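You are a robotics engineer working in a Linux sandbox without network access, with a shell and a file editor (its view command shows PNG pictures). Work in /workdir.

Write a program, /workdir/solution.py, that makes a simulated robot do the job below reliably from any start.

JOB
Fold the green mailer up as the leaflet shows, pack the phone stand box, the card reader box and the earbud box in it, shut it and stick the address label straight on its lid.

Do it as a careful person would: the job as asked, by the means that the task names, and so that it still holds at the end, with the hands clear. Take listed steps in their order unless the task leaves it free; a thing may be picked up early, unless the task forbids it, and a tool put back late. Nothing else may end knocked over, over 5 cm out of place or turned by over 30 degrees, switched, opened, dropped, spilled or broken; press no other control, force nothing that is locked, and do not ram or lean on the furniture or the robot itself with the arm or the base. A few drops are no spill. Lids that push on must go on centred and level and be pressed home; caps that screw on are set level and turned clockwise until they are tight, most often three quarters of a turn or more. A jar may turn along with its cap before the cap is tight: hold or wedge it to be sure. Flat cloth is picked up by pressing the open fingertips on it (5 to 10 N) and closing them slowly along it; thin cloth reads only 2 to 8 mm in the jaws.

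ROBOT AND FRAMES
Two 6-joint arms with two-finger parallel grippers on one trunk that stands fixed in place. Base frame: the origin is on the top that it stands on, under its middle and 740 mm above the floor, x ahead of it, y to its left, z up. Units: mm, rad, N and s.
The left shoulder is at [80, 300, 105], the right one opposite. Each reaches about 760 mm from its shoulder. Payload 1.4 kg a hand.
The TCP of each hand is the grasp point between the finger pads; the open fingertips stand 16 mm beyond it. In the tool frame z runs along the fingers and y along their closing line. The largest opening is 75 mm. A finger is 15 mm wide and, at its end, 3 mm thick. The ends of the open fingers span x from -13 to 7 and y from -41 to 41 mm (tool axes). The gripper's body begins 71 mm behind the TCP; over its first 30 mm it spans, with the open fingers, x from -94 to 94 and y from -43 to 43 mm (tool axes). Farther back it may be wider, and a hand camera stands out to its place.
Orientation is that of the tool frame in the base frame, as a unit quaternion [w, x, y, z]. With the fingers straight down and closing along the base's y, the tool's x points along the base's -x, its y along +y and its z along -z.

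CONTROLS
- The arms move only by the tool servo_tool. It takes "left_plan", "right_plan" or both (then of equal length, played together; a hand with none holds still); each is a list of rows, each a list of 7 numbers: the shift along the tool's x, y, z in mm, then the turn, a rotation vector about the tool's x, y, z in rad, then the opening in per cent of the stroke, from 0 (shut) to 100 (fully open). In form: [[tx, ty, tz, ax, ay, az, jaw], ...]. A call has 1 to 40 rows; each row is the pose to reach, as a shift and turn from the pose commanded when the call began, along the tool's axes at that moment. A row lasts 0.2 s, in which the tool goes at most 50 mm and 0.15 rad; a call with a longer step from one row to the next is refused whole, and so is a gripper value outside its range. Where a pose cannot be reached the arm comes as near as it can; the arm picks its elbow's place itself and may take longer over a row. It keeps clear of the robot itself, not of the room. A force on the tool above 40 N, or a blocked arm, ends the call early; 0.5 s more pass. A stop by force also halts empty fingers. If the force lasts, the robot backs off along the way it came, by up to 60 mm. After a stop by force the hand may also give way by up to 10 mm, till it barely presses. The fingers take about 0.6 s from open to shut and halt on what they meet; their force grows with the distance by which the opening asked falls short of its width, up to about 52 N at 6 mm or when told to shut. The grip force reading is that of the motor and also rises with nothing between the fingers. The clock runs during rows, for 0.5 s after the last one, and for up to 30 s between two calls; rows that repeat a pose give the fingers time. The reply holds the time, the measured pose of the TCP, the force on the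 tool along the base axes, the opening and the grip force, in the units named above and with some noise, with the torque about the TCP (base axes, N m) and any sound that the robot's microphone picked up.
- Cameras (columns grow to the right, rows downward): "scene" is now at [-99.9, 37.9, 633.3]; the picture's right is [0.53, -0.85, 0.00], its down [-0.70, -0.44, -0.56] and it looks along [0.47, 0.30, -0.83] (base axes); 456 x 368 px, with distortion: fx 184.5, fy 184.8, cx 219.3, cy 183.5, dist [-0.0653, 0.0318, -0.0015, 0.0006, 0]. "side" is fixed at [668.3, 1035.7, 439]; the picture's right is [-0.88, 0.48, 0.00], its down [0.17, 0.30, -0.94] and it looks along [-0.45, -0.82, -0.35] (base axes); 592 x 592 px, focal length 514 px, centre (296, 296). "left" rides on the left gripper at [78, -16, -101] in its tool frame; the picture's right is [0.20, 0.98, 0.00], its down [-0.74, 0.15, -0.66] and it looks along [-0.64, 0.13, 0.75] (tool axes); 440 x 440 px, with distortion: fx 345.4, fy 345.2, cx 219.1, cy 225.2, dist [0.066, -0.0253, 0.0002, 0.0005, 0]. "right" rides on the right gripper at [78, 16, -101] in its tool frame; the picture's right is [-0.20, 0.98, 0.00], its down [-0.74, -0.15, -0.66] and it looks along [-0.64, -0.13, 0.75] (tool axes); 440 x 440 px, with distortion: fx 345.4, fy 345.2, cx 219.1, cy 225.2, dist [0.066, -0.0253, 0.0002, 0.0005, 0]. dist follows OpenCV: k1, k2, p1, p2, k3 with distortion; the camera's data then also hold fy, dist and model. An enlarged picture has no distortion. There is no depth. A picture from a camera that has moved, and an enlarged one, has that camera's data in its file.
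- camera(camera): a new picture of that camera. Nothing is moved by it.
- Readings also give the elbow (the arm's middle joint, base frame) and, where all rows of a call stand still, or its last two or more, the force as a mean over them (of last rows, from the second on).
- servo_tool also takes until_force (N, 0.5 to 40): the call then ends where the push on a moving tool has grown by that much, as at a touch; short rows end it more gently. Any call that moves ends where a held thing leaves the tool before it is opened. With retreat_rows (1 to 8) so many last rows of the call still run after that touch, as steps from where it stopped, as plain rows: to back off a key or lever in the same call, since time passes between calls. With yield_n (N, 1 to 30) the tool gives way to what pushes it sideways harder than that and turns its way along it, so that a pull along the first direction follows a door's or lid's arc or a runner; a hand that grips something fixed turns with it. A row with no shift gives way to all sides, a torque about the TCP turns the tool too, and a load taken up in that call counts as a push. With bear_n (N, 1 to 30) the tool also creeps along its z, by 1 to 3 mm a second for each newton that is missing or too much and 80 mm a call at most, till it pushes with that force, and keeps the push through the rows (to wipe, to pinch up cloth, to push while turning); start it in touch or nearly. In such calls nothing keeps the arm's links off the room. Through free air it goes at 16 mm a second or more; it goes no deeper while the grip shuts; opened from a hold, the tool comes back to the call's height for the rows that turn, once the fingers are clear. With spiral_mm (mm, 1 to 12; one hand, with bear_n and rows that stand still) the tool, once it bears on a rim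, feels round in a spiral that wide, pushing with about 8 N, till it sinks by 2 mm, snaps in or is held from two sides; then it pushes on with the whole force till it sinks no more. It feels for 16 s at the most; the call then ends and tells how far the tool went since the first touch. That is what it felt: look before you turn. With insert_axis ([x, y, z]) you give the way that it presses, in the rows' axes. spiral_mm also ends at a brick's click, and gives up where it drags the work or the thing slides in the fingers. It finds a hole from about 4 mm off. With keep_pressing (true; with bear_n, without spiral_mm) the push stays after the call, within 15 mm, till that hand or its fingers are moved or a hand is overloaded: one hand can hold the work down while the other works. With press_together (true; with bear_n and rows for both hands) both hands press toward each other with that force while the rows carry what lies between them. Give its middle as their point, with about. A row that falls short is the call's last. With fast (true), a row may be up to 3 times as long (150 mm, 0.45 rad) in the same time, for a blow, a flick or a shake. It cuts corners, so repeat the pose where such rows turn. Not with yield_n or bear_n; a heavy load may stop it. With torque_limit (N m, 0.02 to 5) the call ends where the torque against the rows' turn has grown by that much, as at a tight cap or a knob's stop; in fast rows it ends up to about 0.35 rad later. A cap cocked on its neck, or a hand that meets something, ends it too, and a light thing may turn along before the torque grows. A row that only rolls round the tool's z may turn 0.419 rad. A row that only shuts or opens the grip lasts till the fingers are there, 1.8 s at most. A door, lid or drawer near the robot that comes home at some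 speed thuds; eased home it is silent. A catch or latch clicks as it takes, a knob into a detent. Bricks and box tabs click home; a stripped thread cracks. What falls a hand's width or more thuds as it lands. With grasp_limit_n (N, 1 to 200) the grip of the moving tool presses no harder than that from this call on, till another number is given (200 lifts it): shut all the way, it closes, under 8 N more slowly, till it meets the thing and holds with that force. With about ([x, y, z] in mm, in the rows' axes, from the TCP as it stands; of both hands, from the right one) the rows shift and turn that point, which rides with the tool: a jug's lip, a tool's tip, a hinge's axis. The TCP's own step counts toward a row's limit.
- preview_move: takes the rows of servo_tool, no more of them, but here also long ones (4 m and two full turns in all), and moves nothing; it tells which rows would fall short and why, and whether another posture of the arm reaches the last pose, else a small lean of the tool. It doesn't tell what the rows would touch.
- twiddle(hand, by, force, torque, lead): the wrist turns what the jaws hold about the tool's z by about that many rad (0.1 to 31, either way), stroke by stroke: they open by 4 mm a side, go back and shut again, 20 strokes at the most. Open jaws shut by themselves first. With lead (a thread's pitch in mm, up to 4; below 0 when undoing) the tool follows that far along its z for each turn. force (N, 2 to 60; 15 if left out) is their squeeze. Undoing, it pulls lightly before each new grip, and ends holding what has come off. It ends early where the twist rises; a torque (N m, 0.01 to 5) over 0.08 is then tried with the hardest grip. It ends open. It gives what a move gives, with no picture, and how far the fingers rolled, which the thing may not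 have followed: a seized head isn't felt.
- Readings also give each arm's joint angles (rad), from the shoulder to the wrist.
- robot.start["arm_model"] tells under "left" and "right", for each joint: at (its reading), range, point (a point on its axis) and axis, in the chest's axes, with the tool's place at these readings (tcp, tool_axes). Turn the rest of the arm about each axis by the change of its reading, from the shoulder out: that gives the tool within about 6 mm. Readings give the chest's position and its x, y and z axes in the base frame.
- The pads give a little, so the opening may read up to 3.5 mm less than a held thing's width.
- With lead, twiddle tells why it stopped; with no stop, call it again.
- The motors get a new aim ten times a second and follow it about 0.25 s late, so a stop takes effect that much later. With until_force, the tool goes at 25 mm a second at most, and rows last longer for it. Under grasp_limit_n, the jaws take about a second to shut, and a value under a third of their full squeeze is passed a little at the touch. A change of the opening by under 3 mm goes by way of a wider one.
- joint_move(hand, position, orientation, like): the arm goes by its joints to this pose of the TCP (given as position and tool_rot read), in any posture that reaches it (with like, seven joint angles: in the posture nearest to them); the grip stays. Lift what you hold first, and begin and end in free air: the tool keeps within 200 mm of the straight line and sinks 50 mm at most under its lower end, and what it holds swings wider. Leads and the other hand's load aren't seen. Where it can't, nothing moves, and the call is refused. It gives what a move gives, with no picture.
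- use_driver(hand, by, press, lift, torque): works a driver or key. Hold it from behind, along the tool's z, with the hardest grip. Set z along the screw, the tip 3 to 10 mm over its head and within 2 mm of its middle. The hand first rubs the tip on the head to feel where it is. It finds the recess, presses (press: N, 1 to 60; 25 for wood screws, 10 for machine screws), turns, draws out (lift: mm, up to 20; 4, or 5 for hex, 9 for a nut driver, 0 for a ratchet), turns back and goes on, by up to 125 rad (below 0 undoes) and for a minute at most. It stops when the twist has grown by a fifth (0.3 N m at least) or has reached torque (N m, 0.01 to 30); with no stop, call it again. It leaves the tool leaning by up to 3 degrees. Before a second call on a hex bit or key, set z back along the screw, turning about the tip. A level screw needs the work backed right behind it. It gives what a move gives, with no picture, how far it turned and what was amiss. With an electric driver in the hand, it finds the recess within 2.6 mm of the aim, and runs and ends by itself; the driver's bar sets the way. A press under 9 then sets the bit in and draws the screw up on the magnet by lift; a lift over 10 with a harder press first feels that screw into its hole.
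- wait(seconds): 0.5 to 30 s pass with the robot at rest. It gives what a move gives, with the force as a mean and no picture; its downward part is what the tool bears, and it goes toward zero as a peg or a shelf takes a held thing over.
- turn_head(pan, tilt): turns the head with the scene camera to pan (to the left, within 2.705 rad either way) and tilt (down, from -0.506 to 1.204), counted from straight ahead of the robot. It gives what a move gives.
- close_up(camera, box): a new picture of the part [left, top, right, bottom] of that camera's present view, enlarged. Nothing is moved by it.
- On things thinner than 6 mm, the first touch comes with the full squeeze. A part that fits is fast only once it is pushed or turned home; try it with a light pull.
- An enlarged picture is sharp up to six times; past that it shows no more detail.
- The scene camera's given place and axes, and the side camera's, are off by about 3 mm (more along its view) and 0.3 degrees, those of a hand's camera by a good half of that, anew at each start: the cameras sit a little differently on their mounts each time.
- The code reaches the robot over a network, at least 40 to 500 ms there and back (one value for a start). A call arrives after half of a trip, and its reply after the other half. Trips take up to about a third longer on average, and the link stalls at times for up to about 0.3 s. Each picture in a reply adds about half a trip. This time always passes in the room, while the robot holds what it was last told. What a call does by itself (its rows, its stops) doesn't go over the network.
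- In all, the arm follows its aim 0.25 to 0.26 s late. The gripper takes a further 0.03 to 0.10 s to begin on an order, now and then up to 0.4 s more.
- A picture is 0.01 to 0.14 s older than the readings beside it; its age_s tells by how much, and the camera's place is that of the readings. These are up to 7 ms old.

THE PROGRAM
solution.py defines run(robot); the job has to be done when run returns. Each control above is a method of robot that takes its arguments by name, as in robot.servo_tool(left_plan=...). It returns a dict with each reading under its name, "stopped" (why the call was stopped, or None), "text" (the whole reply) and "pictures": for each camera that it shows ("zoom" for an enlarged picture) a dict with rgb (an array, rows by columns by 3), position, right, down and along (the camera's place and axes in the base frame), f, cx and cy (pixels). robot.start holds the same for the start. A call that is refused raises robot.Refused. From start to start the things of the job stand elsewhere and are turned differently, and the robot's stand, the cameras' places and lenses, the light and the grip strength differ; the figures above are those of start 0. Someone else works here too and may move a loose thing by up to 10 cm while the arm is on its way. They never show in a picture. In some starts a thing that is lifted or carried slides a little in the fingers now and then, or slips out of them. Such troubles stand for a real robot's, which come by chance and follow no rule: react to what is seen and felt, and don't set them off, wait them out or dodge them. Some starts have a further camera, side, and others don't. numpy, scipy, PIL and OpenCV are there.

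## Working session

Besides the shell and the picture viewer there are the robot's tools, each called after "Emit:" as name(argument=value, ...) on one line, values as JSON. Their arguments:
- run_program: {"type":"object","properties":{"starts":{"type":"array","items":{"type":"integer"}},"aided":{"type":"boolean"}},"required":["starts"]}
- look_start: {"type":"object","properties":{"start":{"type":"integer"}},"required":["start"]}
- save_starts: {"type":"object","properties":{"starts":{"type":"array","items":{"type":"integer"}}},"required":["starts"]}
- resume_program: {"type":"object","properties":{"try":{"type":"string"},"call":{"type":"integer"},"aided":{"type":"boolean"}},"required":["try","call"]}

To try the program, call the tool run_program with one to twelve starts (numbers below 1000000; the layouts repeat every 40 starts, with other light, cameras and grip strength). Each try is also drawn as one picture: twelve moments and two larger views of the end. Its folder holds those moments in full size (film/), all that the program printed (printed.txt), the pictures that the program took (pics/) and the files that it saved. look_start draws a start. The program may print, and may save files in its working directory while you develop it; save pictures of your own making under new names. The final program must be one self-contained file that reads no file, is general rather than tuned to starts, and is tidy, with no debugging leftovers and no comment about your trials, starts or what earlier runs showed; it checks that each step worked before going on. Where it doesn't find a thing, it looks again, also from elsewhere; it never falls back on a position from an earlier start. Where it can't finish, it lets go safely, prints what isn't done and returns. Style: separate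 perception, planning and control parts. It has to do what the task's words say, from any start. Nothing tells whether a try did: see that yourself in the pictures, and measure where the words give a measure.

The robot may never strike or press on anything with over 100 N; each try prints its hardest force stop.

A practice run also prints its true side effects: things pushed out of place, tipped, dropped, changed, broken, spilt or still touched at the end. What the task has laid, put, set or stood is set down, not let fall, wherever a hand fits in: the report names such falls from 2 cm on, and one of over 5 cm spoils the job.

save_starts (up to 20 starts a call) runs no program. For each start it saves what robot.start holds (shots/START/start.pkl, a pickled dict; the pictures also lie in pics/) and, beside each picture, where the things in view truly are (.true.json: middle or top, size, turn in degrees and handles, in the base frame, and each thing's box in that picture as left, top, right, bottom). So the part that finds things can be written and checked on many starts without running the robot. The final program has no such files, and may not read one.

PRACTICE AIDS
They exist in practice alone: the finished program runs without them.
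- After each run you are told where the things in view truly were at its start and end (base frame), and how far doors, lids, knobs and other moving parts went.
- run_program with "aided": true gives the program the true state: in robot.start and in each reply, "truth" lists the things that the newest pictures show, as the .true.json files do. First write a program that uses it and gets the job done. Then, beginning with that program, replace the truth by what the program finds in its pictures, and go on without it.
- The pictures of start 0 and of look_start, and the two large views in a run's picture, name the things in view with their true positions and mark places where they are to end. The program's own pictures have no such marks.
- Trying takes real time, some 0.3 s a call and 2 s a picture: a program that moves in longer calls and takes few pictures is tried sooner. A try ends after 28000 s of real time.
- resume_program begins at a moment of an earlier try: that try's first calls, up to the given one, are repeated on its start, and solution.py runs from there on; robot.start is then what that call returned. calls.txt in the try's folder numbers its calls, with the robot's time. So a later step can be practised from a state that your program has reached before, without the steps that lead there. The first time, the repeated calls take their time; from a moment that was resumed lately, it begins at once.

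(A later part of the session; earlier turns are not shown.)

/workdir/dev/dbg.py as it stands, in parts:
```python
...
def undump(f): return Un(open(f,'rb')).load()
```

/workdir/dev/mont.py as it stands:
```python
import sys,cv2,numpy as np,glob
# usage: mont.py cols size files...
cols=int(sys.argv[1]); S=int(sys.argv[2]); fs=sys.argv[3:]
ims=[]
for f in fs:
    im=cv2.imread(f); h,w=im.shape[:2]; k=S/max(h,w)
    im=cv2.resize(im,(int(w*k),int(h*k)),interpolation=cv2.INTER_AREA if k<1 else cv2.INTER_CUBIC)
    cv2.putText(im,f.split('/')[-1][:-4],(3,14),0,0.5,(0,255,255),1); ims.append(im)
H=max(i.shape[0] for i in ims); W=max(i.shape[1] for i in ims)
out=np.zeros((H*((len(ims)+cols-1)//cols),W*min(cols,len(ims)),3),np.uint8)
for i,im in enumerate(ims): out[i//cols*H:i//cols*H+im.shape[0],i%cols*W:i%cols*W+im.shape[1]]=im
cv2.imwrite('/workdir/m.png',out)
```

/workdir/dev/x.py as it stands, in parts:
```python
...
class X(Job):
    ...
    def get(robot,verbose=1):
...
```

```bash
cd /workdir; d=$(ls -d runs/* | tail -1); echo $d; grep 'DONE\|FAIL\|: \|SOUND\|TRUE\|FIX\|STOP\|REGAIN\|PLAN' $d/log.txt | cut -c1-200 | sed 's/M\[.*t[0-9] //'
```

```text
runs/085_start25
  TRUE front=85 back=55 fe+=57 be+=35 outer+=12 top+=2 inner+=62 fe-=87 inner-=22
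PLAN left 1.9 b-33 d64 -> b-98 d64 hold [-1.  0.]b135 d51
DONE again0 call 524 t=1029 [287.  61.] -30 front=86 back=58 fe+=57 be+=76 outer+=11 inner+=63 fe-=86 be-=87 outer-=52 top-=3 inner-=21
PLAN left 0.2 b90 d78 -> b90 d78 
PLAN left 0.8 b153 d33 -> b180 d42 hold [-50. 103.]b-168 d71
  STOP stopped in row 1 (left hand): the held thing left the tool; the comman
  SOUND heard: click, click
  TRUE fe+=51 be+=82 outer+=10 top+=2 inner+=61 fe-=90 be-=90 outer-=90 top-=80 inner-=99
DONE roll- call 583 t=1145 [303. -28.] -163 front=84 back=83 fe+=57 be+=85 outer+=9 inner+=63 fe-=90 be-=90 outer-=90 top-=81 inner-=99
PLAN right 2.4 b-144 d77 -> b-108 d38 hold [ -0. -29.]b98 d64
DONE againf call 601 t=1188 [302. -28.] -163 front=84 back=82 tuck=2 fe+=83 be+=82 outer+=11 inner+=63 fe-=90 be-=90 outer-=90 top-=81 inner-=99
PLAN right 0.5 b-131 d64 -> b-108 d38 hold [ -0. -19.]b98 d64
DONE curl+ call 628 t=1222 [302. -28.] -163 front=84 back=83 tuck=2 fe+=82 be+=83 outer+=32 inner+=65 fe-=90 be-=90 outer-=90 top-=81 inner-=99
PLAN right 1.6 b-144 d23 -> b180 d42 hold [ 24. -20.]b131 d64
  STOP stopped in row 1 (right hand): the held thing left the tool; the comma
  SOUND heard: click, click
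  TRUE front=85 fe+=90 be+=90 outer+=90 top+=81 inner+=98 fe-=90 outer-=90 top-=80 inner-=99
DONE roll+ call 674 t=1304 [305. -30.] -163 front=84 back=82 tuck=4 fe+=90 be+=90 outer+=89 top+=81 inner+=99 fe-=90 be-=90 outer-=89 top-=81 inner-=99
PLAN left 0.1 b90 d78 -> b90 d78 
PLAN right 1.2 b-94 d25 -> b-94 d25 hold [ 20. -19.]b65 d64
  TRUE front=89 back=84 be+=90 top+=81 wing+=98 fe-=90 be-=90 outer-=90 top-=80 inner-=100
DONE wing+ call 711 t=1385 [280.  95.] -150 front=89 back=83 tuck=2 fe+=89 be+=90 outer+=89 top+=81 inner+=99 wing+=94 fe-=90 be-=90 outer-=90 top-=81 inner-=99
PLAN left 1.5 b72 d38 -> b144 d38 hold [-1. 20.]b-164 d64
  TRUE front=89 back=84 fe+=90 be+=90 outer+=90 top+=81 inner+=98 be-=90 outer-=90 top-=79 wing-=99
DONE wing- call 738 t=1456 [282.  94.] -150 front=88 back=84 lid=-2 tuck=2 fe+=89 be+=90 outer+=90 top+=81 inner+=99 wing+=94 fe-=90 be-=90 outer-=89 top-=81 inner-=99 wing-=98
PLAN left 0.3 b-166 d72 -> b90 d72 
DONE phone stand box call 759 t=1502 [282.  94.] -150 front=88 back=84 tuck=2 fe+=89 be+=90 outer+=90 top+=81 inner+=99 wing+=94 fe-=90 be-=90 outer-=89 top-=81 inner-=99 wing-=98
PLAN right 0.1 b-90 d78 -> b-90 d78 
PLAN right 0.3 b-140 d63 -> b-90 d63 
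DONE card reader box call 808 t=1594 [283.  -1.] 140 front=89 back=86 lid=-2 tuck=2 fe+=89 be+=90 outer+=89 top+=81 inner+=99 wing+=96 fe-=90 be-=90 outer-=89 top-=81 inner-=99 wing-=98
PLAN right 0.2 b-90 d78 -> b-90 d78 
PLAN left 0.2 b-174 d63 -> b90 d63 
  TRUE front=90 back=84 top+=81 wing+=98 fe-=90 outer-=90 top-=79 inner-=100 wing-=99
DONE earbud box call 842 t=1657 [280.   0.] -140 front=88 back=85 lid=-2 tuck=2 fe+=89 be+=90 outer+=89 top+=81 inner+=99 wing+=96 fe-=89 be-=90 outer-=89 top-=81 inner-=99 wing-=98
PLAN left 0.7 b87 d30 -> b113 d20 hold [ 6. -0.]b-152 d40
  TRUE front=90 back=84 fe+=90 top+=81 inner+=99 fe-=90 top-=79 inner-=100 wing-=99
DONE tb call 863 t=1697 [285.  -1.] -139 front=89 back=85 tuck=53 fe+=89 be+=90 outer+=89 top+=81 inner+=99 wing+=98 fe-=89 be-=90 outer-=88 top-=84 inner-=102 wing-=97
DONE present call 870 t=1706 [285.  -1.] -139 front=89 back=85 tuck=53 fe+=89 be+=90 outer+=89 top+=81 inner+=99 wing+=98 fe-=89 be-=90 outer-=88 top-=84 inner-=102 wing-=97
PLAN left 0.2 b74 d57 -> b96 d58 
  TRUE front=90 lid=84 tuck=95 fe+=90 top+=80 wing+=98 fe-=90 outer-=90 top-=79 inner-=101 wing-=99
DONE ti call 915 t=1772 [301.  13.] -139 front=89 back=92 lid=85 tuck=88 fe+=89 be+=90 outer+=90 top+=81 inner+=99 wing+=92 fe-=89 be-=90 outer-=88 top-=84 inner-=102 wing-=92
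PLAN left 0.7 b-86 d37 -> b124 d22 hold [-2. 50.]b-131 d64
  TRUE front=89 back=91 lid=89 tuck=90 fe+=90 be+=90 outer+=90 top+=80 inner+=99 wing+=98 fe-=90 top-=79
DONE label call 965 t=1842 [301.  13.] -139 front=89 back=92 lid=85 tuck=88 fe+=89 be+=90 outer+=90 top+=81 inner+=99 wing+=92 fe-=89 be-=90 outer-=88 top-=84 inner-=102 wing-=92
```

View /workdir/runs/085_start25/film.png

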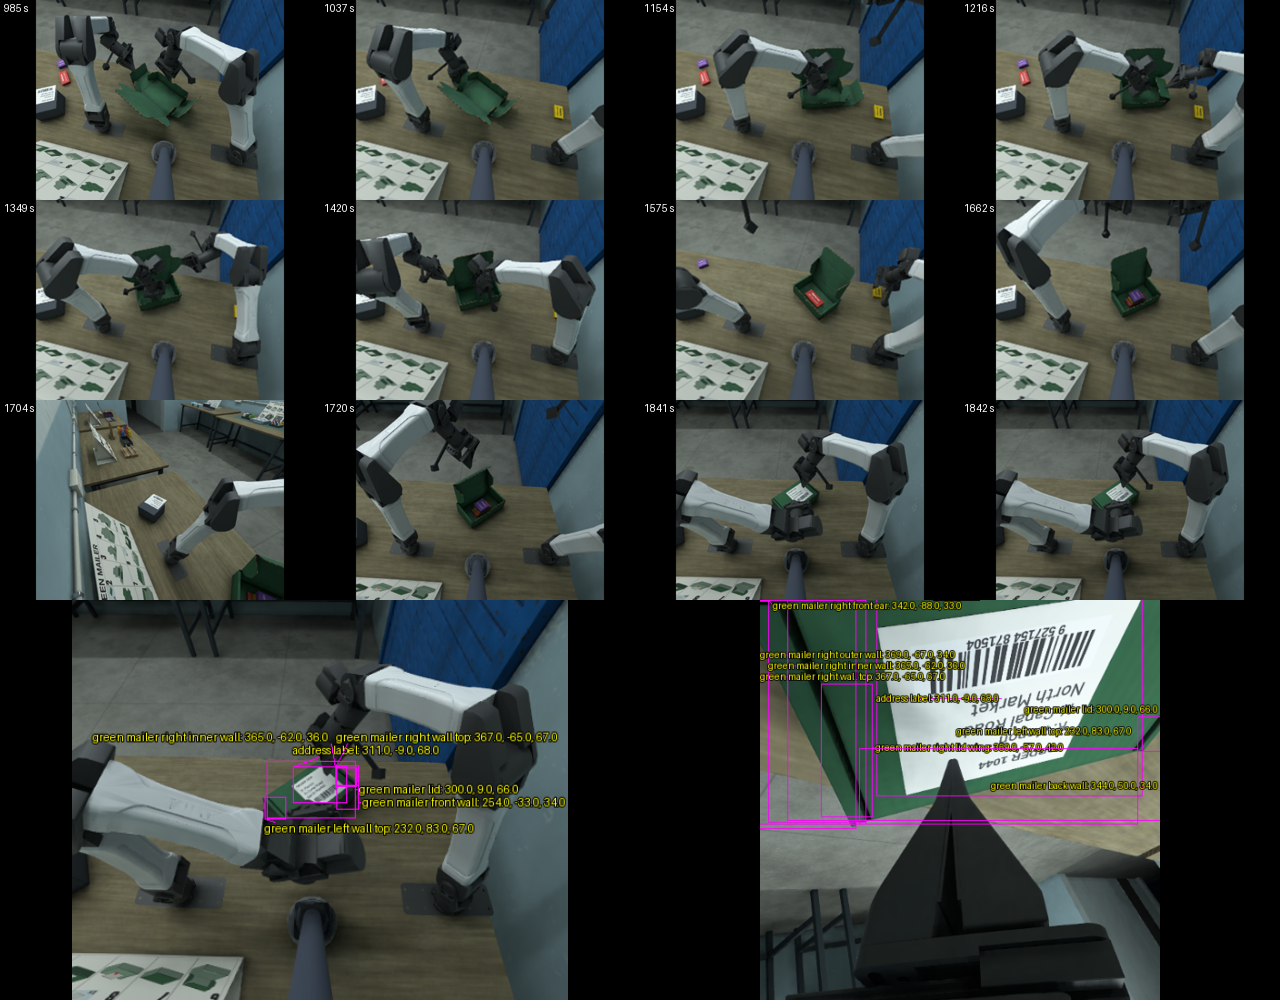

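```bash
cd /workdir; cp -r dev dev_085; d=runs/085_start25; awk '/DONE present/{f=1} f{print}' $d/log.txt | cut -c1-190; ls $d/s*.png | wc -l; ls $d/s*.png | tail -36 | xargs -n1 basename | tr '\n' ' '
```

```text
DONE present call 870 t=1706 [285.  -1.] -139 front=89 back=85 tuck=53 fe+=89 be+=90 outer+=89 top+=81 inner+=99 wing+=98 fe-=89 be-=90 outer-=88 top-=84 inner-=102 wing-=97
PLAN left 0.2 b74 d57 -> b96 d58 
   see123 left True 22/22 err [-8 16] -0.4 t0 2.6s
   see124 scene True 318/357 err [-1  1] -0.5 t0 0.6s
  near [-69  -2 228] e [ 1 -2 -2] f0 l0.0 w74.0 g0 [-3  5  4] M[1 2] y0 t0 top-=79
  bend [-60  -1 214] e [-3 -1 -4] f0 l0.0 w74.0 g0 [-3  4  4] M[1 2] y0 t0 top-=79
  bend [-37   1 202] e [-4  1 -3] f0 l0.0 w74.0 g0 [-3  4  6] M[1 2] y0 t0 lid=8 tuck=70 top-=79
  bend [-18   1 187] e [-3  1 -3] f0 l0.0 w65.9 g0 [-3  4  7] M[1 2] y0 t0 lid=12 tuck=90 top-=79
  bend [ -2   1 169] e [-1  1 -2] f0 l0.0 w55.9 g1 [-1  5  5] M[1 2] y0 t0 lid=7 tuck=110 top-=79
  bend [  7   3 156] e [-1  3  3] f0 l0.0 w42.3 g12 [0 2 8] M[1 2] y0 t0 back=89 lid=22 tuck=115 top-=79
  bend [ 24   5 131] e [0 5 0] f0 l0.0 w40.2 g8 [3 1 7] M[-6  3] y0 t0 back=89 lid=42 tuck=115 top-=79
  bend [ 32   6 110] e [-1  6  0] f0 l0.0 w38.8 g6 [1 0 4] M[-12   3] y0 t0 back=90 lid=54 tuck=110 top-=79
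  bend [36  5 93] e [-3  5  0] f0 l0.0 w43.6 g2 [1 1 4] M[-16   4] y0 t0 back=90 lid=61 tuck=109 top-=79
  bend [36  6 79] e [-6  6  0] f0 l0.0 w43.3 g1 [-2 -2  1] M[-20   3] y0 t0 lid=68 tuck=106 top-=79
  free [ -3   2 105] e [-9  2  2] f0 l0.0 w58.3 g1 [2 5 3] M[-22   3] y0 t0 lid=67 tuck=104 top-=79
  free [ -7   2 103] e [-15   2   3] f0 l0.0 w70.6 g1 [1 4 4] M[-22   3] y0 t0 lid=67 tuck=104 top-=79
  free [-4  2 94] e [-15   2   3] f0 l0.0 w70.6 g0 [-1  2  4] M[-22   3] y0 t0 lid=74 tuck=101 top-=79
  shut [ 0  2 79] e [-13   2  -1] f0 l0.0 w70.6 g0 [-2  1  4] M[-22   3] y0 t0 lid=84 tuck=95 top-=79
   see125 left True 41/74 err [-10  -3] 1.3 t0 4.9s lid=91~3(84) wing-=92~5(99)
   see126 scene True 135/149 err [-2  2] 0.3 t0 0.1s tuck=88~1(95) wing-=92~5(99)
  TRUE front=90 lid=84 tuck=95 fe+=90 top+=80 wing+=98 fe-=90 outer-=90 top-=79 inner-=101 wing-=99
DONE ti call 915 t=1772 [301.  13.] -139 front=89 back=92 lid=85 tuck=88 fe+=89 be+=90 outer+=90 top+=81 inner+=99 wing+=92 fe-=89 be-=90 outer-=88 top-=84 inner-=102 wing-=92
   label believed [117. 619. -61.] true (array([118., 618.,  75.]), 120.0, 0)
   label believed [117. 619. -61.] true (array([118., 618.,  75.]), 120.0, 0)
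PLAN left 0.7 b-86 d37 -> b124 d22 hold [-2. 50.]b-131 d64
  take [-277 -539   91] e [ 0  1 -4] f0 l0.0 w0.3 g54 [-3  3  0] M[0 2] y-0 t0 
  peel [-273 -540  132] e [ 3  0 -3] f0 l0.0 w0.3 g53 [-1  0 -3] M[0 2] y-0 t0 
  peel [-275 -541  183] e [ 1 -1 -2] f0 l0.0 w0.3 g53 [ 5  0 -4] M[0 2] y-0 t0 
  lay [ 12 -13 140] e [  0   3 -32] f0 l0.0 w0.3 g53 [-5 -3 -2] M[0 2] y-0 t0 lid=84 tuck=95 wing+=98 top-=79 wing-=99
  lay [ 21 -14 129] e [1 3 2] f0 l0.0 w0.3 g53 [-1  0  2] M[0 2] y-0 t0 lid=84 tuck=95 wing+=98 top-=79 wing-=99
  lay [ 25 -13 121] e [0 4 3] f0 l0.0 w0.3 g54 [0 0 3] M[0 2] y-0 t0 lid=84 tuck=95 wing+=98 top-=79 wing-=99
  lay [ 30 -14 106] e [0 2 3] f0 l0.0 w0.3 g54 [-1  1  3] M[0 2] y-0 t0 lid=84 tuck=95 wing+=98 top-=79 wing-=99
  lay [ 30 -14  85] e [-1  2  2] f0 l0.0 w0.3 g53 [ 0 -2  4] M[0 2] y-0 t0 lid=84 tuck=95 wing+=98 top-=79 wing-=99
  feel -0.4
  down [ 0 48 72] e [ 2 -2 -1] f0 l0.0 w0.0 g44 [ 4 -1  3] M[-1  2] y-0 t0 lid=88 tuck=92 wing+=98 top-=79 wing-=99
  open [ 30 -13  88] e [-1  3  2] f0 l0.0 w10.0 g0 [-1  0 -3] M[4 2] y2 t0 lid=89 tuck=91 wing+=98 top-=79 wing-=99
  off [ 44 -34  98] e [-2  4  1] f0 l0.0 w10.0 g0 [-1  2 -3] M[4 2] y2 t0 lid=89 tuck=90 wing+=98 top-=79 wing-=99
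  off [ 53 -52 125] e [-4  3 -1] f0 l0.0 w10.0 g0 [-1  2 -4] M[4 2] y2 t0 lid=89 tuck=90 wing+=98 top-=79 wing-=99
  TRUE front=89 back=91 lid=89 tuck=90 fe+=90 be+=90 outer+=90 top+=80 inner+=99 wing+=98 fe-=90 top-=79
DONE label call 965 t=1842 [301.  13.] -139 front=89 back=92 lid=85 tuck=88 fe+=89 be+=90 outer+=90 top+=81 inner+=99 wing+=92 fe-=89 be-=90 outer-=88 top-=84 inner-=102 wing-=92
44
s32_wing-.png s33_headwing-.png s34_earbud_box.png s35_headearbud_box.png s36_tb.png s37_headtb.png s38_near.png s39_bend.png s40_bend.png s41_bend.png s42_bend.png s43_bend.png s44_bend.png s45_bend.png s46_bend.png s47_bend.png s48_free.png s49_free.png s50_free.png s51_shut.png s52_ti.png s53_headti.png s54_take.png s55_peel.png s56_peel.png s57_lay.png s58_lay.png s59_lay.png s60_lay.png s61_lay.png s62_down.png s63_open.png s64_off.png s65_off.png s66_label.png s67_headlabel.png 
```

```bash
cd /workdir; d=runs/085_start25; python3 dev/mont.py 3 400 $d/s51_shut.png $d/s59_lay.png $d/s61_lay.png $d/s62_down.png $d/s64_off.png $d/s66_label.png; cd dev; python3 - <<'E'
from lib2 import *
import glob
c,n,tr=undump(glob.glob('/workdir/runs/085_start25/ck_label*')[0])
for k in ('address label','lid','green mailer','earbud box','green mailer inside','inside'): print(k,tr.get(k))
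print(list(tr))
E
cat ../$d/printed.txt | head; tail -5 ../$d/calls.txt | cut -c1-200
```

```text
address label {'name': 'address label', 'centre': [311.0, -9.0, 68.0], 'size': [100.0, 92.0, 0.0], 'yaw': -47.0, 'tilt': 0, 'foot_top_z': [67.0, 69.0]}
lid {'name': 'green mailer lid', 'centre': [300.0, 9.0, 66.0], 'moves': 'turns', 'axis': [0.68, -0.74, 0.0], 'pivot': [344.0, 50.0, 67.0], 'now': 89.4, 'shut_open': [90.0, 0.0]}
green mailer {'name': 'green mailer', 'centre': [300.0, 9.0, 2.0], 'size': [206.0, 123.0, 3.0], 'yaw': -47.0, 'tilt': 0, 'foot_top_z': [0.0, 3.0]}
earbud box {'name': 'earbud box', 'centre': [290.0, 4.0, 47.0], 'size': [55.0, 55.0, 20.0], 'yaw': -138.0, 'tilt': 0, 'foot_top_z': [37.0, 57.0]}
green mailer inside None
inside {'name': 'green mailer inside', 'top': [288.0, 0.0, 3.0], 'size': [162.0, 96.0], 'yaw': -49.0}
['green mailer', 'phone stand box', 'inside', 'card reader box', 'earbud box', 'address label', 'front wall', 'right front ear', 'right outer wall', 'right wall top', 'right inner wall', 'back wall', 'right back ear', 'left front ear', 'left outer wall', 'left wall top', 'left back ear', 'left inner wall', 'left lid wing', 'right lid wing', 'lid', 'tuck flap', 'label feeder', 'leaflet']
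961 1838.8 s close_up
962 1840.7 s turn_head
963 1840.8 s camera
964 1841.0 s close_up
965 1842.2 s wait
```

View /workdir/m.png

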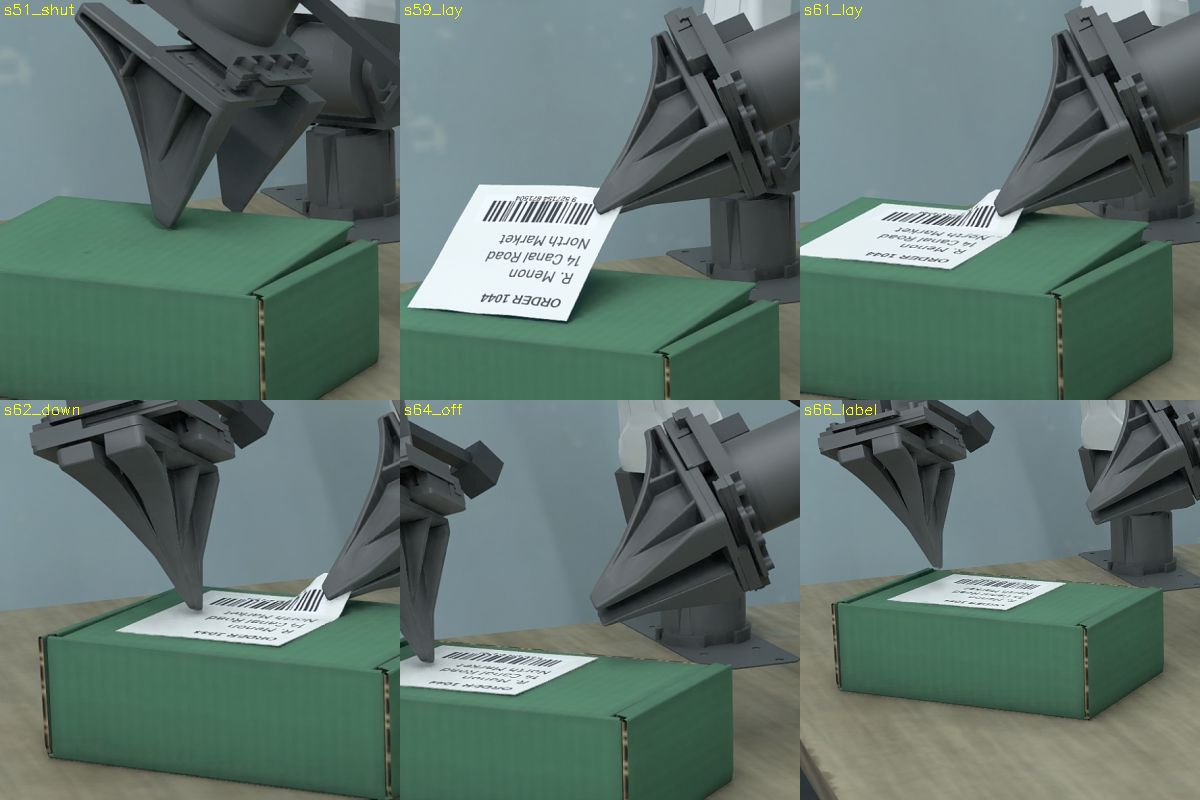

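```bash
cd /workdir; cat dev/p4_plan.py
```

```text
# ----------------------------------------------------------------------------
# Planning, part 1: what is in the way. Things are prisms, the robot is balls.
# ----------------------------------------------------------------------------

FAR = 25.0  # clearances are not told apart beyond this
PILE = flat_pose(7, 0, np.pi / 2, CARD)  # where the boxes are piled in the mailer


class Solid:
    """A convex outline drawn out along the z of a pose."""

    def __init__(self, T, outline, low, high):
        self.pose, self.outline, self.low, self.high = T, np.asarray(outline, float), low, high
        self.back = inv(T).astype(np.float32)
        self.normals = (FAN.T @ self.back[:2, :3]).astype(np.float32)
        self.extents = ((self.outline - self.back[:2, 3]) @ FAN).max(0).astype(np.float32)[:, None]
        self.middle = apply(T, [*self.outline.mean(0), (low + high) / 2])
        self.radius = np.hypot(np.linalg.norm(self.outline - self.outline.mean(0), axis=1).max(), (high - low) / 2)

    @property
    def corners(self):
        return apply(self.pose, [(*xy, z) for xy in self.outline for z in (self.low, self.high)])

    def clearance(self, centres, radii):
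        """Which balls come near, and how near."""
        rise = np.abs(centres @ self.back[2, :3] + (self.back[2, 3] - (self.low + self.high) / 2)) - (self.high - self.low) / 2
        near = np.flatnonzero(rise - radii < FAR)
        rise = rise[near]
        aside = (self.normals @ centres[near].T - self.extents).max(0)
        return near, np.where((rise > 0) & (aside > 0), np.hypot(rise, aside), np.maximum(rise, aside)) - radii[near]


def rectangle(length, width):
    return np.array([(1, 1), (-1, 1), (-1, -1), (1, -1)]) * [length / 2, width / 2]


class Box(Solid):
    """A box of a length, width and height that stands on the plane of its pose."""

    def __init__(self, T, size):
        super().__init__(T, rectangle(*size[:2]), 0, size[2])
        self.size = size


def card_solids(place, angles):
    return {name: Solid(T, PANELS[name].outline, 0, CARD) for name, T in panel_poses(place, angles).items()}


def card_balls(place, angles):
    """Rows of centre and radius that cover the mailer roughly."""
    solids = card_solids(place, angles).values()
    return np.array([(*(solid.middle + (corner - solid.middle) * t), 22) for solid in solids for corner in solid.corners[::2] for t in (0.3, 0.65, 1)])


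def hand_balls():
    """Rows of x, y, z in the tool frame with the jaws shut, radius, and the side of the finger that carries the ball."""
    balls = []
    for side in (1, -1):
        corners = finger_points(0, side).reshape(len(FINGER), 4, 3)
        for z in (TIP, 8, 0, -8, -16, -24, -33, -42, -51):
            section = np.array([[np.interp(-z, -FINGER[:, 0], corners[:, i, k]) for k in range(3)] for i in range(4)])
            points = section if z > -10 else [*section, section[[0, 2]].mean(0), section[[1, 3]].mean(0)]
            balls += [(*p, 0, side) for p in points]
        balls += [(x, side * 13, -58, 14, side) for x in (-82, -57, -31, -5)]
    balls += [(x, y, -68, 14, 0) for x in (-85, -57, -31, -5) for y in (-31, 0, 31)]
    balls += [(-44, 0, z, 34, 0) for z in (-100, -130, -160)] + [(-82, 0, -88, 22, 0)]
    return np.array(balls, float)


HAND = hand_balls()
ARM_RADII = np.array([20, 7, 7, 7, 7, 35, 35, 32, 36, 34, 34, 34, 34, 38, 46, 38, 38, 38, 40])
TIP_RANGE = np.r_[TIP - HAND[:, 2], np.full(len(ARM_RADII), 120.0)]
# Balls are blown up the more, the farther they are from the fingertips, for the doubt in their place.
RADII = (np.r_[HAND[:, 3], ARM_RADII] + np.clip(TIP_RANGE / 25, 0, 4)).astype(np.float32)
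IS_TIP = TIP_RANGE < 10
IS_FINGER = np.r_[HAND[:, 4] != 0, np.zeros(len(ARM_RADII), bool)] & (TIP_RANGE < 62)
COARSE = np.flatnonzero((RADII > 6) | (TIP_RANGE == 0) | (TIP_RANGE == 24) | (TIP_RANGE == 49))
POLE = np.array([(0, 0, 20, 48), (0, 0, 65, 38)] + [(-155 * t, 0, 100 + 430 * t, 24) for t in np.linspace(0, 1, 16)]
                + [(-160, 0, 570, 25), (-150, 0, 630, 75)], float)


def arm_balls(kin, q, opening):
    """Centres of the balls of hand and arm, for true joint angles."""
    T, places, turns = kin.chain(q)
    local = HAND[:, :3] + np.outer(HAND[:, 4], EY) * opening / 2
    camera = np.array([84, -17 * kin.side, -108])
    local = np.vstack([local, camera, np.linspace((56, -13 * kin.side, -109), (2, -5 * kin.side, -110), 4)])
    hand = local @ np.swapaxes(T[..., :3, :3], -1, -2) + T[..., None, :3, 3]
    shoulder, elbow, wrist, centre = (places[..., i, :] for i in range(1, 5))
    under = -kin.side * turns[..., 4, :]
    fore = (wrist - elbow) / np.hypot(kin.FORE, kin.CRANK)
    crank = elbow + 58 * np.cross(fore, turns[..., 2, :]) + 25 * fore
    links = [centre - 55 * under, centre - 85 * under, (wrist + centre) / 2 - 35 * under, wrist]
    links += [wrist + (crank - wrist) * t for t in (0.2, 0.4, 0.6, 0.8, 1.0)] + [elbow]
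    links += [elbow + (shoulder - elbow) * t for t in (0.25, 0.5, 0.75, 1.0)]
    return np.concatenate([hand, np.stack(links, -2)], -2).astype(np.float32)


def coarse(centres):
    """Rows of centre and radius that stand for an arm, in one pose or many, as an obstacle."""
    centres = centres[..., COARSE, :]
    return np.c_[centres.reshape(-1, 3), np.broadcast_to(np.maximum(RADII[COARSE], 10), centres.shape[:-1]).ravel()]


def distance_to_balls(points, balls):
    """How far each point lies from the nearest of some balls."""
    power = np.c_[-2 * balls[:, :3], (balls[:, :3] ** 2).sum(1) - (balls[:, 3] + 20) ** 2].T
    parts = np.array_split(np.c_[points, np.ones(len(points), np.float32)], 1 + len(points) * len(balls) // 200000)
    nearest = balls[np.concatenate([(part @ power).argmin(1) for part in parts])]
    return np.linalg.norm(points - nearest[:, :3], axis=1) - nearest[:, 3]


def thinned(balls):
    """The same balls without those that nearly coincide with others."""
    return balls[np.unique(np.round(balls / [7, 7, 7, 2]), axis=0, return_index=True)[1]]


def clearance(centres, solids, touch=(), grip=()):
    """The least clearance of each of some arm poses from the table and some solids.

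    The fingertips may touch what is named in `touch`, the whole fingers what is named in `grip`."""
    count = len(centres)
    flat, radii = centres.reshape(-1, 3), np.tile(RADII, count)
    least = np.minimum(flat[:, 2] - radii, FAR)
    if "table" in touch:
        least[np.tile(IS_TIP, count)] = FAR
    low, high = centres.min(0).min(0) - 60, centres.max(0).max(0) + 60
    for name, solid in solids.items():
        if np.linalg.norm(np.clip(solid.middle, low, high) - solid.middle) < solid.radius:
            near, free = solid.clearance(flat, radii)
            if name in touch or name in grip:
                free[(IS_FINGER if name in grip else IS_TIP)[near % len(RADII)]] = FAR
            least[near] = np.minimum(least[near], free)
    return least.reshape(count, -1).min(1)


def ball_clearance(centres, balls):
    """The least clearance of each of some arm poses from some lists of balls."""
    free = distance_to_balls(centres[:, COARSE].reshape(-1, 3), np.vstack(balls).astype(np.float32))
    return (free.reshape(len(centres), -1) - np.maximum(RADII[COARSE], 10)).min(1)


def load_clearance(T, load, solids, balls=()):
    """The least clearance of some points of the tool frame, in each of some tool poses."""
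    points = (load @ np.swapaxes(T[:, :3, :3], 1, 2) + T[:, None, :3, 3]).reshape(-1, 3).astype(np.float32)
    balls = np.vstack([POLE, *balls])
    least = np.minimum(points[:, 2], (np.linalg.norm(points[:, None] - balls[:, :3], axis=2) - balls[:, 3]).min(1))
    for solid in solids.values():
        near, free = solid.clearance(points, np.zeros(len(points)))
        least[near] = np.minimum(least[near], free)
    return np.minimum(least.reshape(len(T), -1).min(1), FAR)


def foot_plate(kin):
    return np.float32([(kin.base[0] + 5, kin.base[1] + y, 20) for y in np.linspace(-130, 130, 7)])


def robot_clearance(kin, centres, balls=()):
    """How far each arm pose keeps from the pole and some balls, and its hand from its own foot plate and upper arm."""
    mine = COARSE[COARSE < len(HAND) + 7]
    plate = foot_plate(kin)
    column = np.concatenate([centres[:, -4:], np.broadcast_to(plate, (len(centres), *plate.shape))], 1)
    distance = np.linalg.norm(centres[:, mine, None] - column[:, None], axis=-1) - np.float32([48, 48, 48, 68] + [50] * len(plate))
    return np.minimum((distance.min(2) - RADII[mine]).min(1), ball_clearance(centres, [POLE, *balls]))


# ----------------------------------------------------------------------------
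# Planning, part 2: choosing tool poses and ways through free air
# ----------------------------------------------------------------------------

def tool_axes(bearing, dip, roll=0.0):
    """Tool axes for fingers that point along a bearing and dip under the level, all in degrees.

    With no roll the camera is uppermost and the jaws close levelly; at 90 they close in the upright plane."""
    a, b, c = (np.radians(v)[..., None] for v in np.broadcast_arrays(*map(np.float64, (bearing, dip, roll))))
    ahead = np.cos(a) * EX + np.sin(a) * EY
    z, up = np.cos(b) * ahead - np.sin(b) * EZ, np.sin(b) * ahead + np.cos(b) * EZ
    x = np.cos(c) * up + np.sin(c) * np.cross(z, up)
    return np.stack([x, np.cross(z, x), z], -1).reshape(-1, 3, 3)


def grid(*values):
    return [v.ravel() for v in np.meshgrid(*values, indexing="ij")]


def all_axes(dips):
    """Tool axes spread evenly over all bearings and rolls."""
    bearings = [np.linspace(0, 360, max(1, int(26 * np.cos(np.radians(dip)))), endpoint=False) for dip in dips]
    return np.vstack([tool_axes(*grid(b, dip, np.arange(0, 360, 18))) for b, dip in zip(bearings, dips)])


ANY_AXES = all_axes((90, 77, 64, 51, 38, 25, 12))


def poses_at(axes_, point, spot):
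    """The tool poses with these axes that put a spot of the tool at a point."""
    T = np.zeros((len(axes_), 4, 4))
    T[:, :3, :3], T[:, 3, 3] = axes_, 1
    T[:, :3, 3] = point - (axes_ @ np.asarray(spot, float)[..., None])[..., 0]
    return T


def tip_corners(opening, side):
    """Corners of one fingertip, or with side 0 of both."""
    return np.vstack([finger_points(opening, s)[0] for s in ((side,) if side else (1, -1))])


def touching(axes_, point, push, opening=0.0, side=0):
    """The tool poses in which a fingertip, pushing along a direction, just meets a face at a point."""
    corners = tip_corners(opening, side)
    lead = ((push @ axes_) @ (corners - corners.mean(0)).T).max(1)
    return poses_at(axes_, point - lead[:, None] * push, corners.mean(0))


class Station:
    """One stop of a move: the tool poses to choose from, in the mailer's frame, and what holds there."""

    def __init__(self, poses, opening, angles, touch=(), grip=(), push=None, spot=(0, 0, TIP), bias=0.0, tag=None, keep=False, press=0.0):
        self.poses, self.opening, self.angles = poses, opening, angles
        self.touch, self.grip, self.push, self.spot, self.tag = touch, grip, push, np.array(spot, float), tag
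        self.bias = np.broadcast_to(bias, len(poses))
        self.keep = keep  # the choice made at the station before holds here too
        self.place = None  # where the mailer lies by then, if it is moved
        self.things = {}  # the things that have been moved by then
        self.press = press  # how hard the fingertips are pressed down
        self.swing = 1.2  # how far a joint may turn on the way here
        self.pose = None

    def like(self, poses, **changes):
        other = Station(poses, self.opening, self.angles, self.touch, self.grip, None, self.spot, keep=True)
        other.__dict__.update(changes)
        return other


class Room:
    """The arms' models, the mailer's place and the other things, as a plan sees them."""

    def __init__(self, kins, place, things):
        self.kins, self.place, self.things = kins, place, things
        self.table, self.fixtures = np.float32(rectangle(2000, 2000)), {}
        self.filled = 0.0  # how high the boxes are piled in the mailer
        self.caution = 0.0  # how much more room the arms leave the robot

    def solids(self, angles, place=None):
        place = self.place if place is None else place
        pile = {"pile": Box(place @ PILE, (100, 55, self.filled))} if self.filled else {}
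        return {**self.fixtures, **self.things, **pile, **card_solids(place, angles)}

    def at(self, place):
        """The same room with the mailer lying elsewhere."""
        room = copy.copy(self)
        room.place = place
        return room

    def without(self, *names):
        room = copy.copy(self)
        room.things = {name: thing for name, thing in self.things.items() if name not in names}
        return room

    def inland(self, point):
        """How far a point lies within the table's edge."""
        return cv2.pointPolygonTest(self.table, (float(point[0]), float(point[1])), True)

    def card_clearance(self, place, angles):
        """How far the mailer keeps from tipping off the table and from the other things, and its raised parts from the robot."""
        fixed = np.vstack([POLE, [(*kin.base[:2], z, r) for kin in self.kins.values() for z, r in ((45, 50), (105, 68))]])
        loose = [np.linspace(thing.corners, np.roll(thing.corners, 2, 0), 5).reshape(-1, 3) for thing in self.things.values()]
        loose = np.vstack([np.zeros((0, 3)), *loose, *[np.maximum(points * [1, 1, 0.5], points * [1, 1, 0]) for points in loose]])
        points = blank_points(place, angles)
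        least = min(self.inland(apply(place, (-20, 0, 0))) - 40, FAR, *(
            solid.clearance(points, np.zeros(len(points)))[1].min(initial=FAR) for solid in self.fixtures.values()))
        for solid in card_solids(place, angles).values():
            balls = np.vstack([np.c_[loose, np.zeros(len(loose))], fixed[:len(fixed) * (solid.corners[:, 2].max() > 12)]])
            least = solid.clearance(balls[:, :3], balls[:, 3])[1].min(initial=least)
        return least

    def standing_room(self, angles, box):
        """How far a box on the table keeps from the robot's feet and all other things."""
        rim = np.linspace(box.corners[::2], np.roll(box.corners[::2], 1, 0), 6).reshape(-1, 3) + EZ
        feet = np.vstack([POLE[:1], *[[(*xyz, 42) for xyz in foot_plate(kin)] for kin in self.kins.values()]])
        least = (np.linalg.norm(rim[:, None, :2] - feet[:, :2], axis=2) - feet[:, 3]).min()
        for solid in self.solids(angles).values():
            least = solid.clearance(rim, np.zeros(len(rim)))[1].min(initial=least)
        return min(least, self.inland(box.middle) - 40)

    def place_at(self, station):
        return self.place if station.place is None else station.place

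    def rate(self, hand, station, which, balls=()):
        """The cost of some of a station's poses, endless where they cannot be taken, and their joint angles."""
        kin, T = self.kins[hand], self.place_at(station) @ station.poses[which]
        q, slack = kin.solve(T)[0], kin.slack(T)
        cost = np.full(len(T), np.inf)
        ok = np.flatnonzero((slack > 0.04) & (np.abs(q[:, 4] - np.pi / 2) < 1.35) & np.isfinite(station.bias[which]))
        if len(ok):
            centres = arm_balls(kin, q[ok], station.opening)
            free = clearance(centres, {**self.solids(station.angles, station.place), **station.things}, station.touch, station.grip)
            ok, centres, free = ok[free > 0], centres[free > 0], free[free > 0]
        if len(ok):
            if station.press:
                centres = arm_balls(kin, q[ok] + kin.yielding(q[ok], -station.press * EZ, station.spot), station.opening)
            apart = robot_clearance(kin, centres, balls) - self.caution
            cost[ok] = np.where(apart > 0, 3 * np.exp(-free / 5) + 3 * np.exp(-np.abs(apart) / 9), np.inf)
            cost[ok] += 2 * np.exp(-slack[ok] / 0.08) + station.bias[which][ok]
        return cost, q

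    def chain(self, hand, stations, balls=(), turn=0.42):
        """Picks one pose at each station so that the tool turns little between them. Returns the cost."""
        trail, which, total, q = [], None, None, None
        for before, station in zip([None] + stations, stations):
            if before is None:
                which, origin = np.arange(len(station.poses)), None
                total, q = self.rate(hand, station, which, balls)
            elif station.keep:
                cost, q_now = self.rate(hand, station, which, balls)
                origin, total, q = np.arange(len(which)), total + np.where(np.abs(q_now - q).max(1) < station.swing, cost, np.inf), q_now
            else:
                a, b = before.poses[which, :3, :3].reshape(-1, 9), station.poses[:, :3, :3].reshape(-1, 9)
                apart = np.sqrt(np.maximum(3 - a @ b.T, 0))
                which = np.flatnonzero(apart.min(0) < turn)
                cost, q_now = self.rate(hand, station, which, balls)
                which, cost, q_now = (v[np.isfinite(cost)] for v in (which, cost, q_now))
                apart = apart[:, which]
                jump = np.abs(q[:, None, 3:] - q_now[None, :, 3:]).max(2)
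                ways = np.where((apart < turn) & (jump < 0.8), total[:, None] + 6 * apart ** 2 + 2 * jump ** 2, np.inf)
                origin, total, q = ways.argmin(0), ways.min(0) + cost, q_now
            best = np.argsort(total)[:250]
            best = best[np.isfinite(total[best])]
            if not len(best):
                self.stuck, self.trail = len(trail), trail
                return np.inf
            which, total, q = which[best], total[best], q[best]
            trail.append((which, None if origin is None else origin[best]))
        at = 0
        for station, (which, origin) in zip(stations[::-1], trail[::-1]):
            station.pose = station.poses[which[at]]
            at = None if origin is None else origin[at]
        return total[0] / len(stations)

    def sweep(self, hand, stations):
        """The balls that an arm passes through at its chosen poses."""
        kin = self.kins[hand]
        return thinned(np.vstack([coarse(arm_balls(kin, kin.solve(self.place_at(s) @ s.pose)[0], s.opening)) for s in stations]))


def best_first(start, options, remaining, budget):
    """The steps that lead from a place on the table to one where nothing remains to be gone, or None.

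    options(place) gives the cost, the end and the maker of each step; only so many makers are asked."""
    order, seen = itertools.count(), set()
    queue = [(0, next(order), 0, start, [], None)]
    while queue and budget:
        _, _, spent, place, steps, make = heapq.heappop(queue)
        cell = (*np.round(place[:2, 3] / 20), round(yaw_of(place) / 0.12))
        if cell in seen and remaining(place) > 0:
            continue
        if make:
            steps, budget = steps + [make()], budget - 1
            if steps[-1] is None:
                continue
        if remaining(place) <= 0:
            return steps
        seen.add(cell)
        for cost, end, make in options(place):
            heapq.heappush(queue, (spent + cost + 2 * remaining(end), next(order), spent + cost, end, steps, make))
    return None


def route(kin, start, goal, openings, solids, balls, rng, caution, load=None):
    """True joint angles and jaw openings to pass through from start to goal in free air, or None.

    A tree of free ways grows from either end till the two meet. The load is points of what the hand carries, in the tool frame."""
    swings, ends = np.array([450, 450, 400, 300, 220, 130]), np.array([start, goal])

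    def free(q, opening):
        centres = arm_balls(kin, q, opening)
        least = np.minimum(clearance(centres, solids), robot_clearance(kin, centres, balls) - 6 - caution)
        return least if load is None else np.minimum(least, load_clearance(kin.forward(q), load, solids, balls))

    def advance(a, b, jaws):
        """The free part of the straight way between two postures, and whether that is all of it."""
        q = np.linspace(a, b, 2 + int(np.abs(a - b) @ swings / 22))
        wanted = np.minimum((at_ends - 1.5 + np.abs(q[:, None] - ends) @ swings / 30).min(1), 13)
        for first in range(0, len(q), 20):
            part = slice(first, first + 20)
            blocked = np.any([free(q[part], jaw) < wanted[part] for jaw in set(jaws)], 0)
            if blocked.any():
                return q[:first + blocked.argmax()], False
        return q, True

    def aim(end, count):
        """A posture to grow towards: at first one that is drawn back or raised, later any."""
        q = trees[end][rng.integers(len(trees[end])) * (count > 5)][0]
        if count < 6 or rng.random() < 0.4:
            T = kin.forward(q)
            way = (60 * EZ - 30 * T[:3, 2], -70 * T[:3, 2], 150 * EZ)[count // 2] if count < 6 else rng.normal(40 * EZ, 70)
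            q = kin.solve(shift(way) @ T)[0]
        else:
            q = q + (ends[1 - end] - q) * rng.random() + rng.normal((0, -0.25, 0, 0, 0, 0), (0.5, 0.4, 0.5, 0.6, 0.6, 0.7))
        return np.clip(q, np.maximum(kin.low + 0.06, [-9, -9, -9, -9, 0.22, -9]), np.minimum(kin.high - 0.06, [9, 9, 9, 9, 2.92, 9]))

    def nearest(tree, q):
        return tree[np.argmin([np.linalg.norm((node[0] - q) * swings) for node in tree])]

    def branch(node):
        return [node] + branch(node[2]) if node else []

    at_ends = np.array([free(ends[[end]], openings[end])[0] for end in (0, 1)])
    trees = [[(ends[end], openings[end], None)] for end in (0, 1)]
    way = [trees[0][0], trees[1][0]] if advance(start, goal, openings)[1] else None
    for count in range(700 * (way is None)):
        end = count % 2
        target = aim(end, count)
        parent = nearest(trees[end], target)
        q, whole = advance(parent[0], target, [openings[end]])
        if whole or len(q) > 4:
            trees[end].append((q[-1 if whole else -2], openings[end], parent))
            pair = [trees[end][-1], nearest(trees[1 - end], trees[end][-1][0])]
            q, whole = advance(pair[1][0], pair[0][0], openings)
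            if whole:
                way = branch(pair[end])[::-1] + branch(pair[1 - end])
                break
            if len(q) > 4:
                trees[1 - end].append((q[-2], openings[1 - end], pair[1]))
    stops, at = [], 0
    while way and at < len(way) - 1:
        at = next(i for i in range(len(way) - 1, at, -1) if i == at + 1 or advance(way[at][0], way[i][0], (way[at][1], way[i][1]))[1])
        stops.append(way[at][:2])
    return stops or None
```

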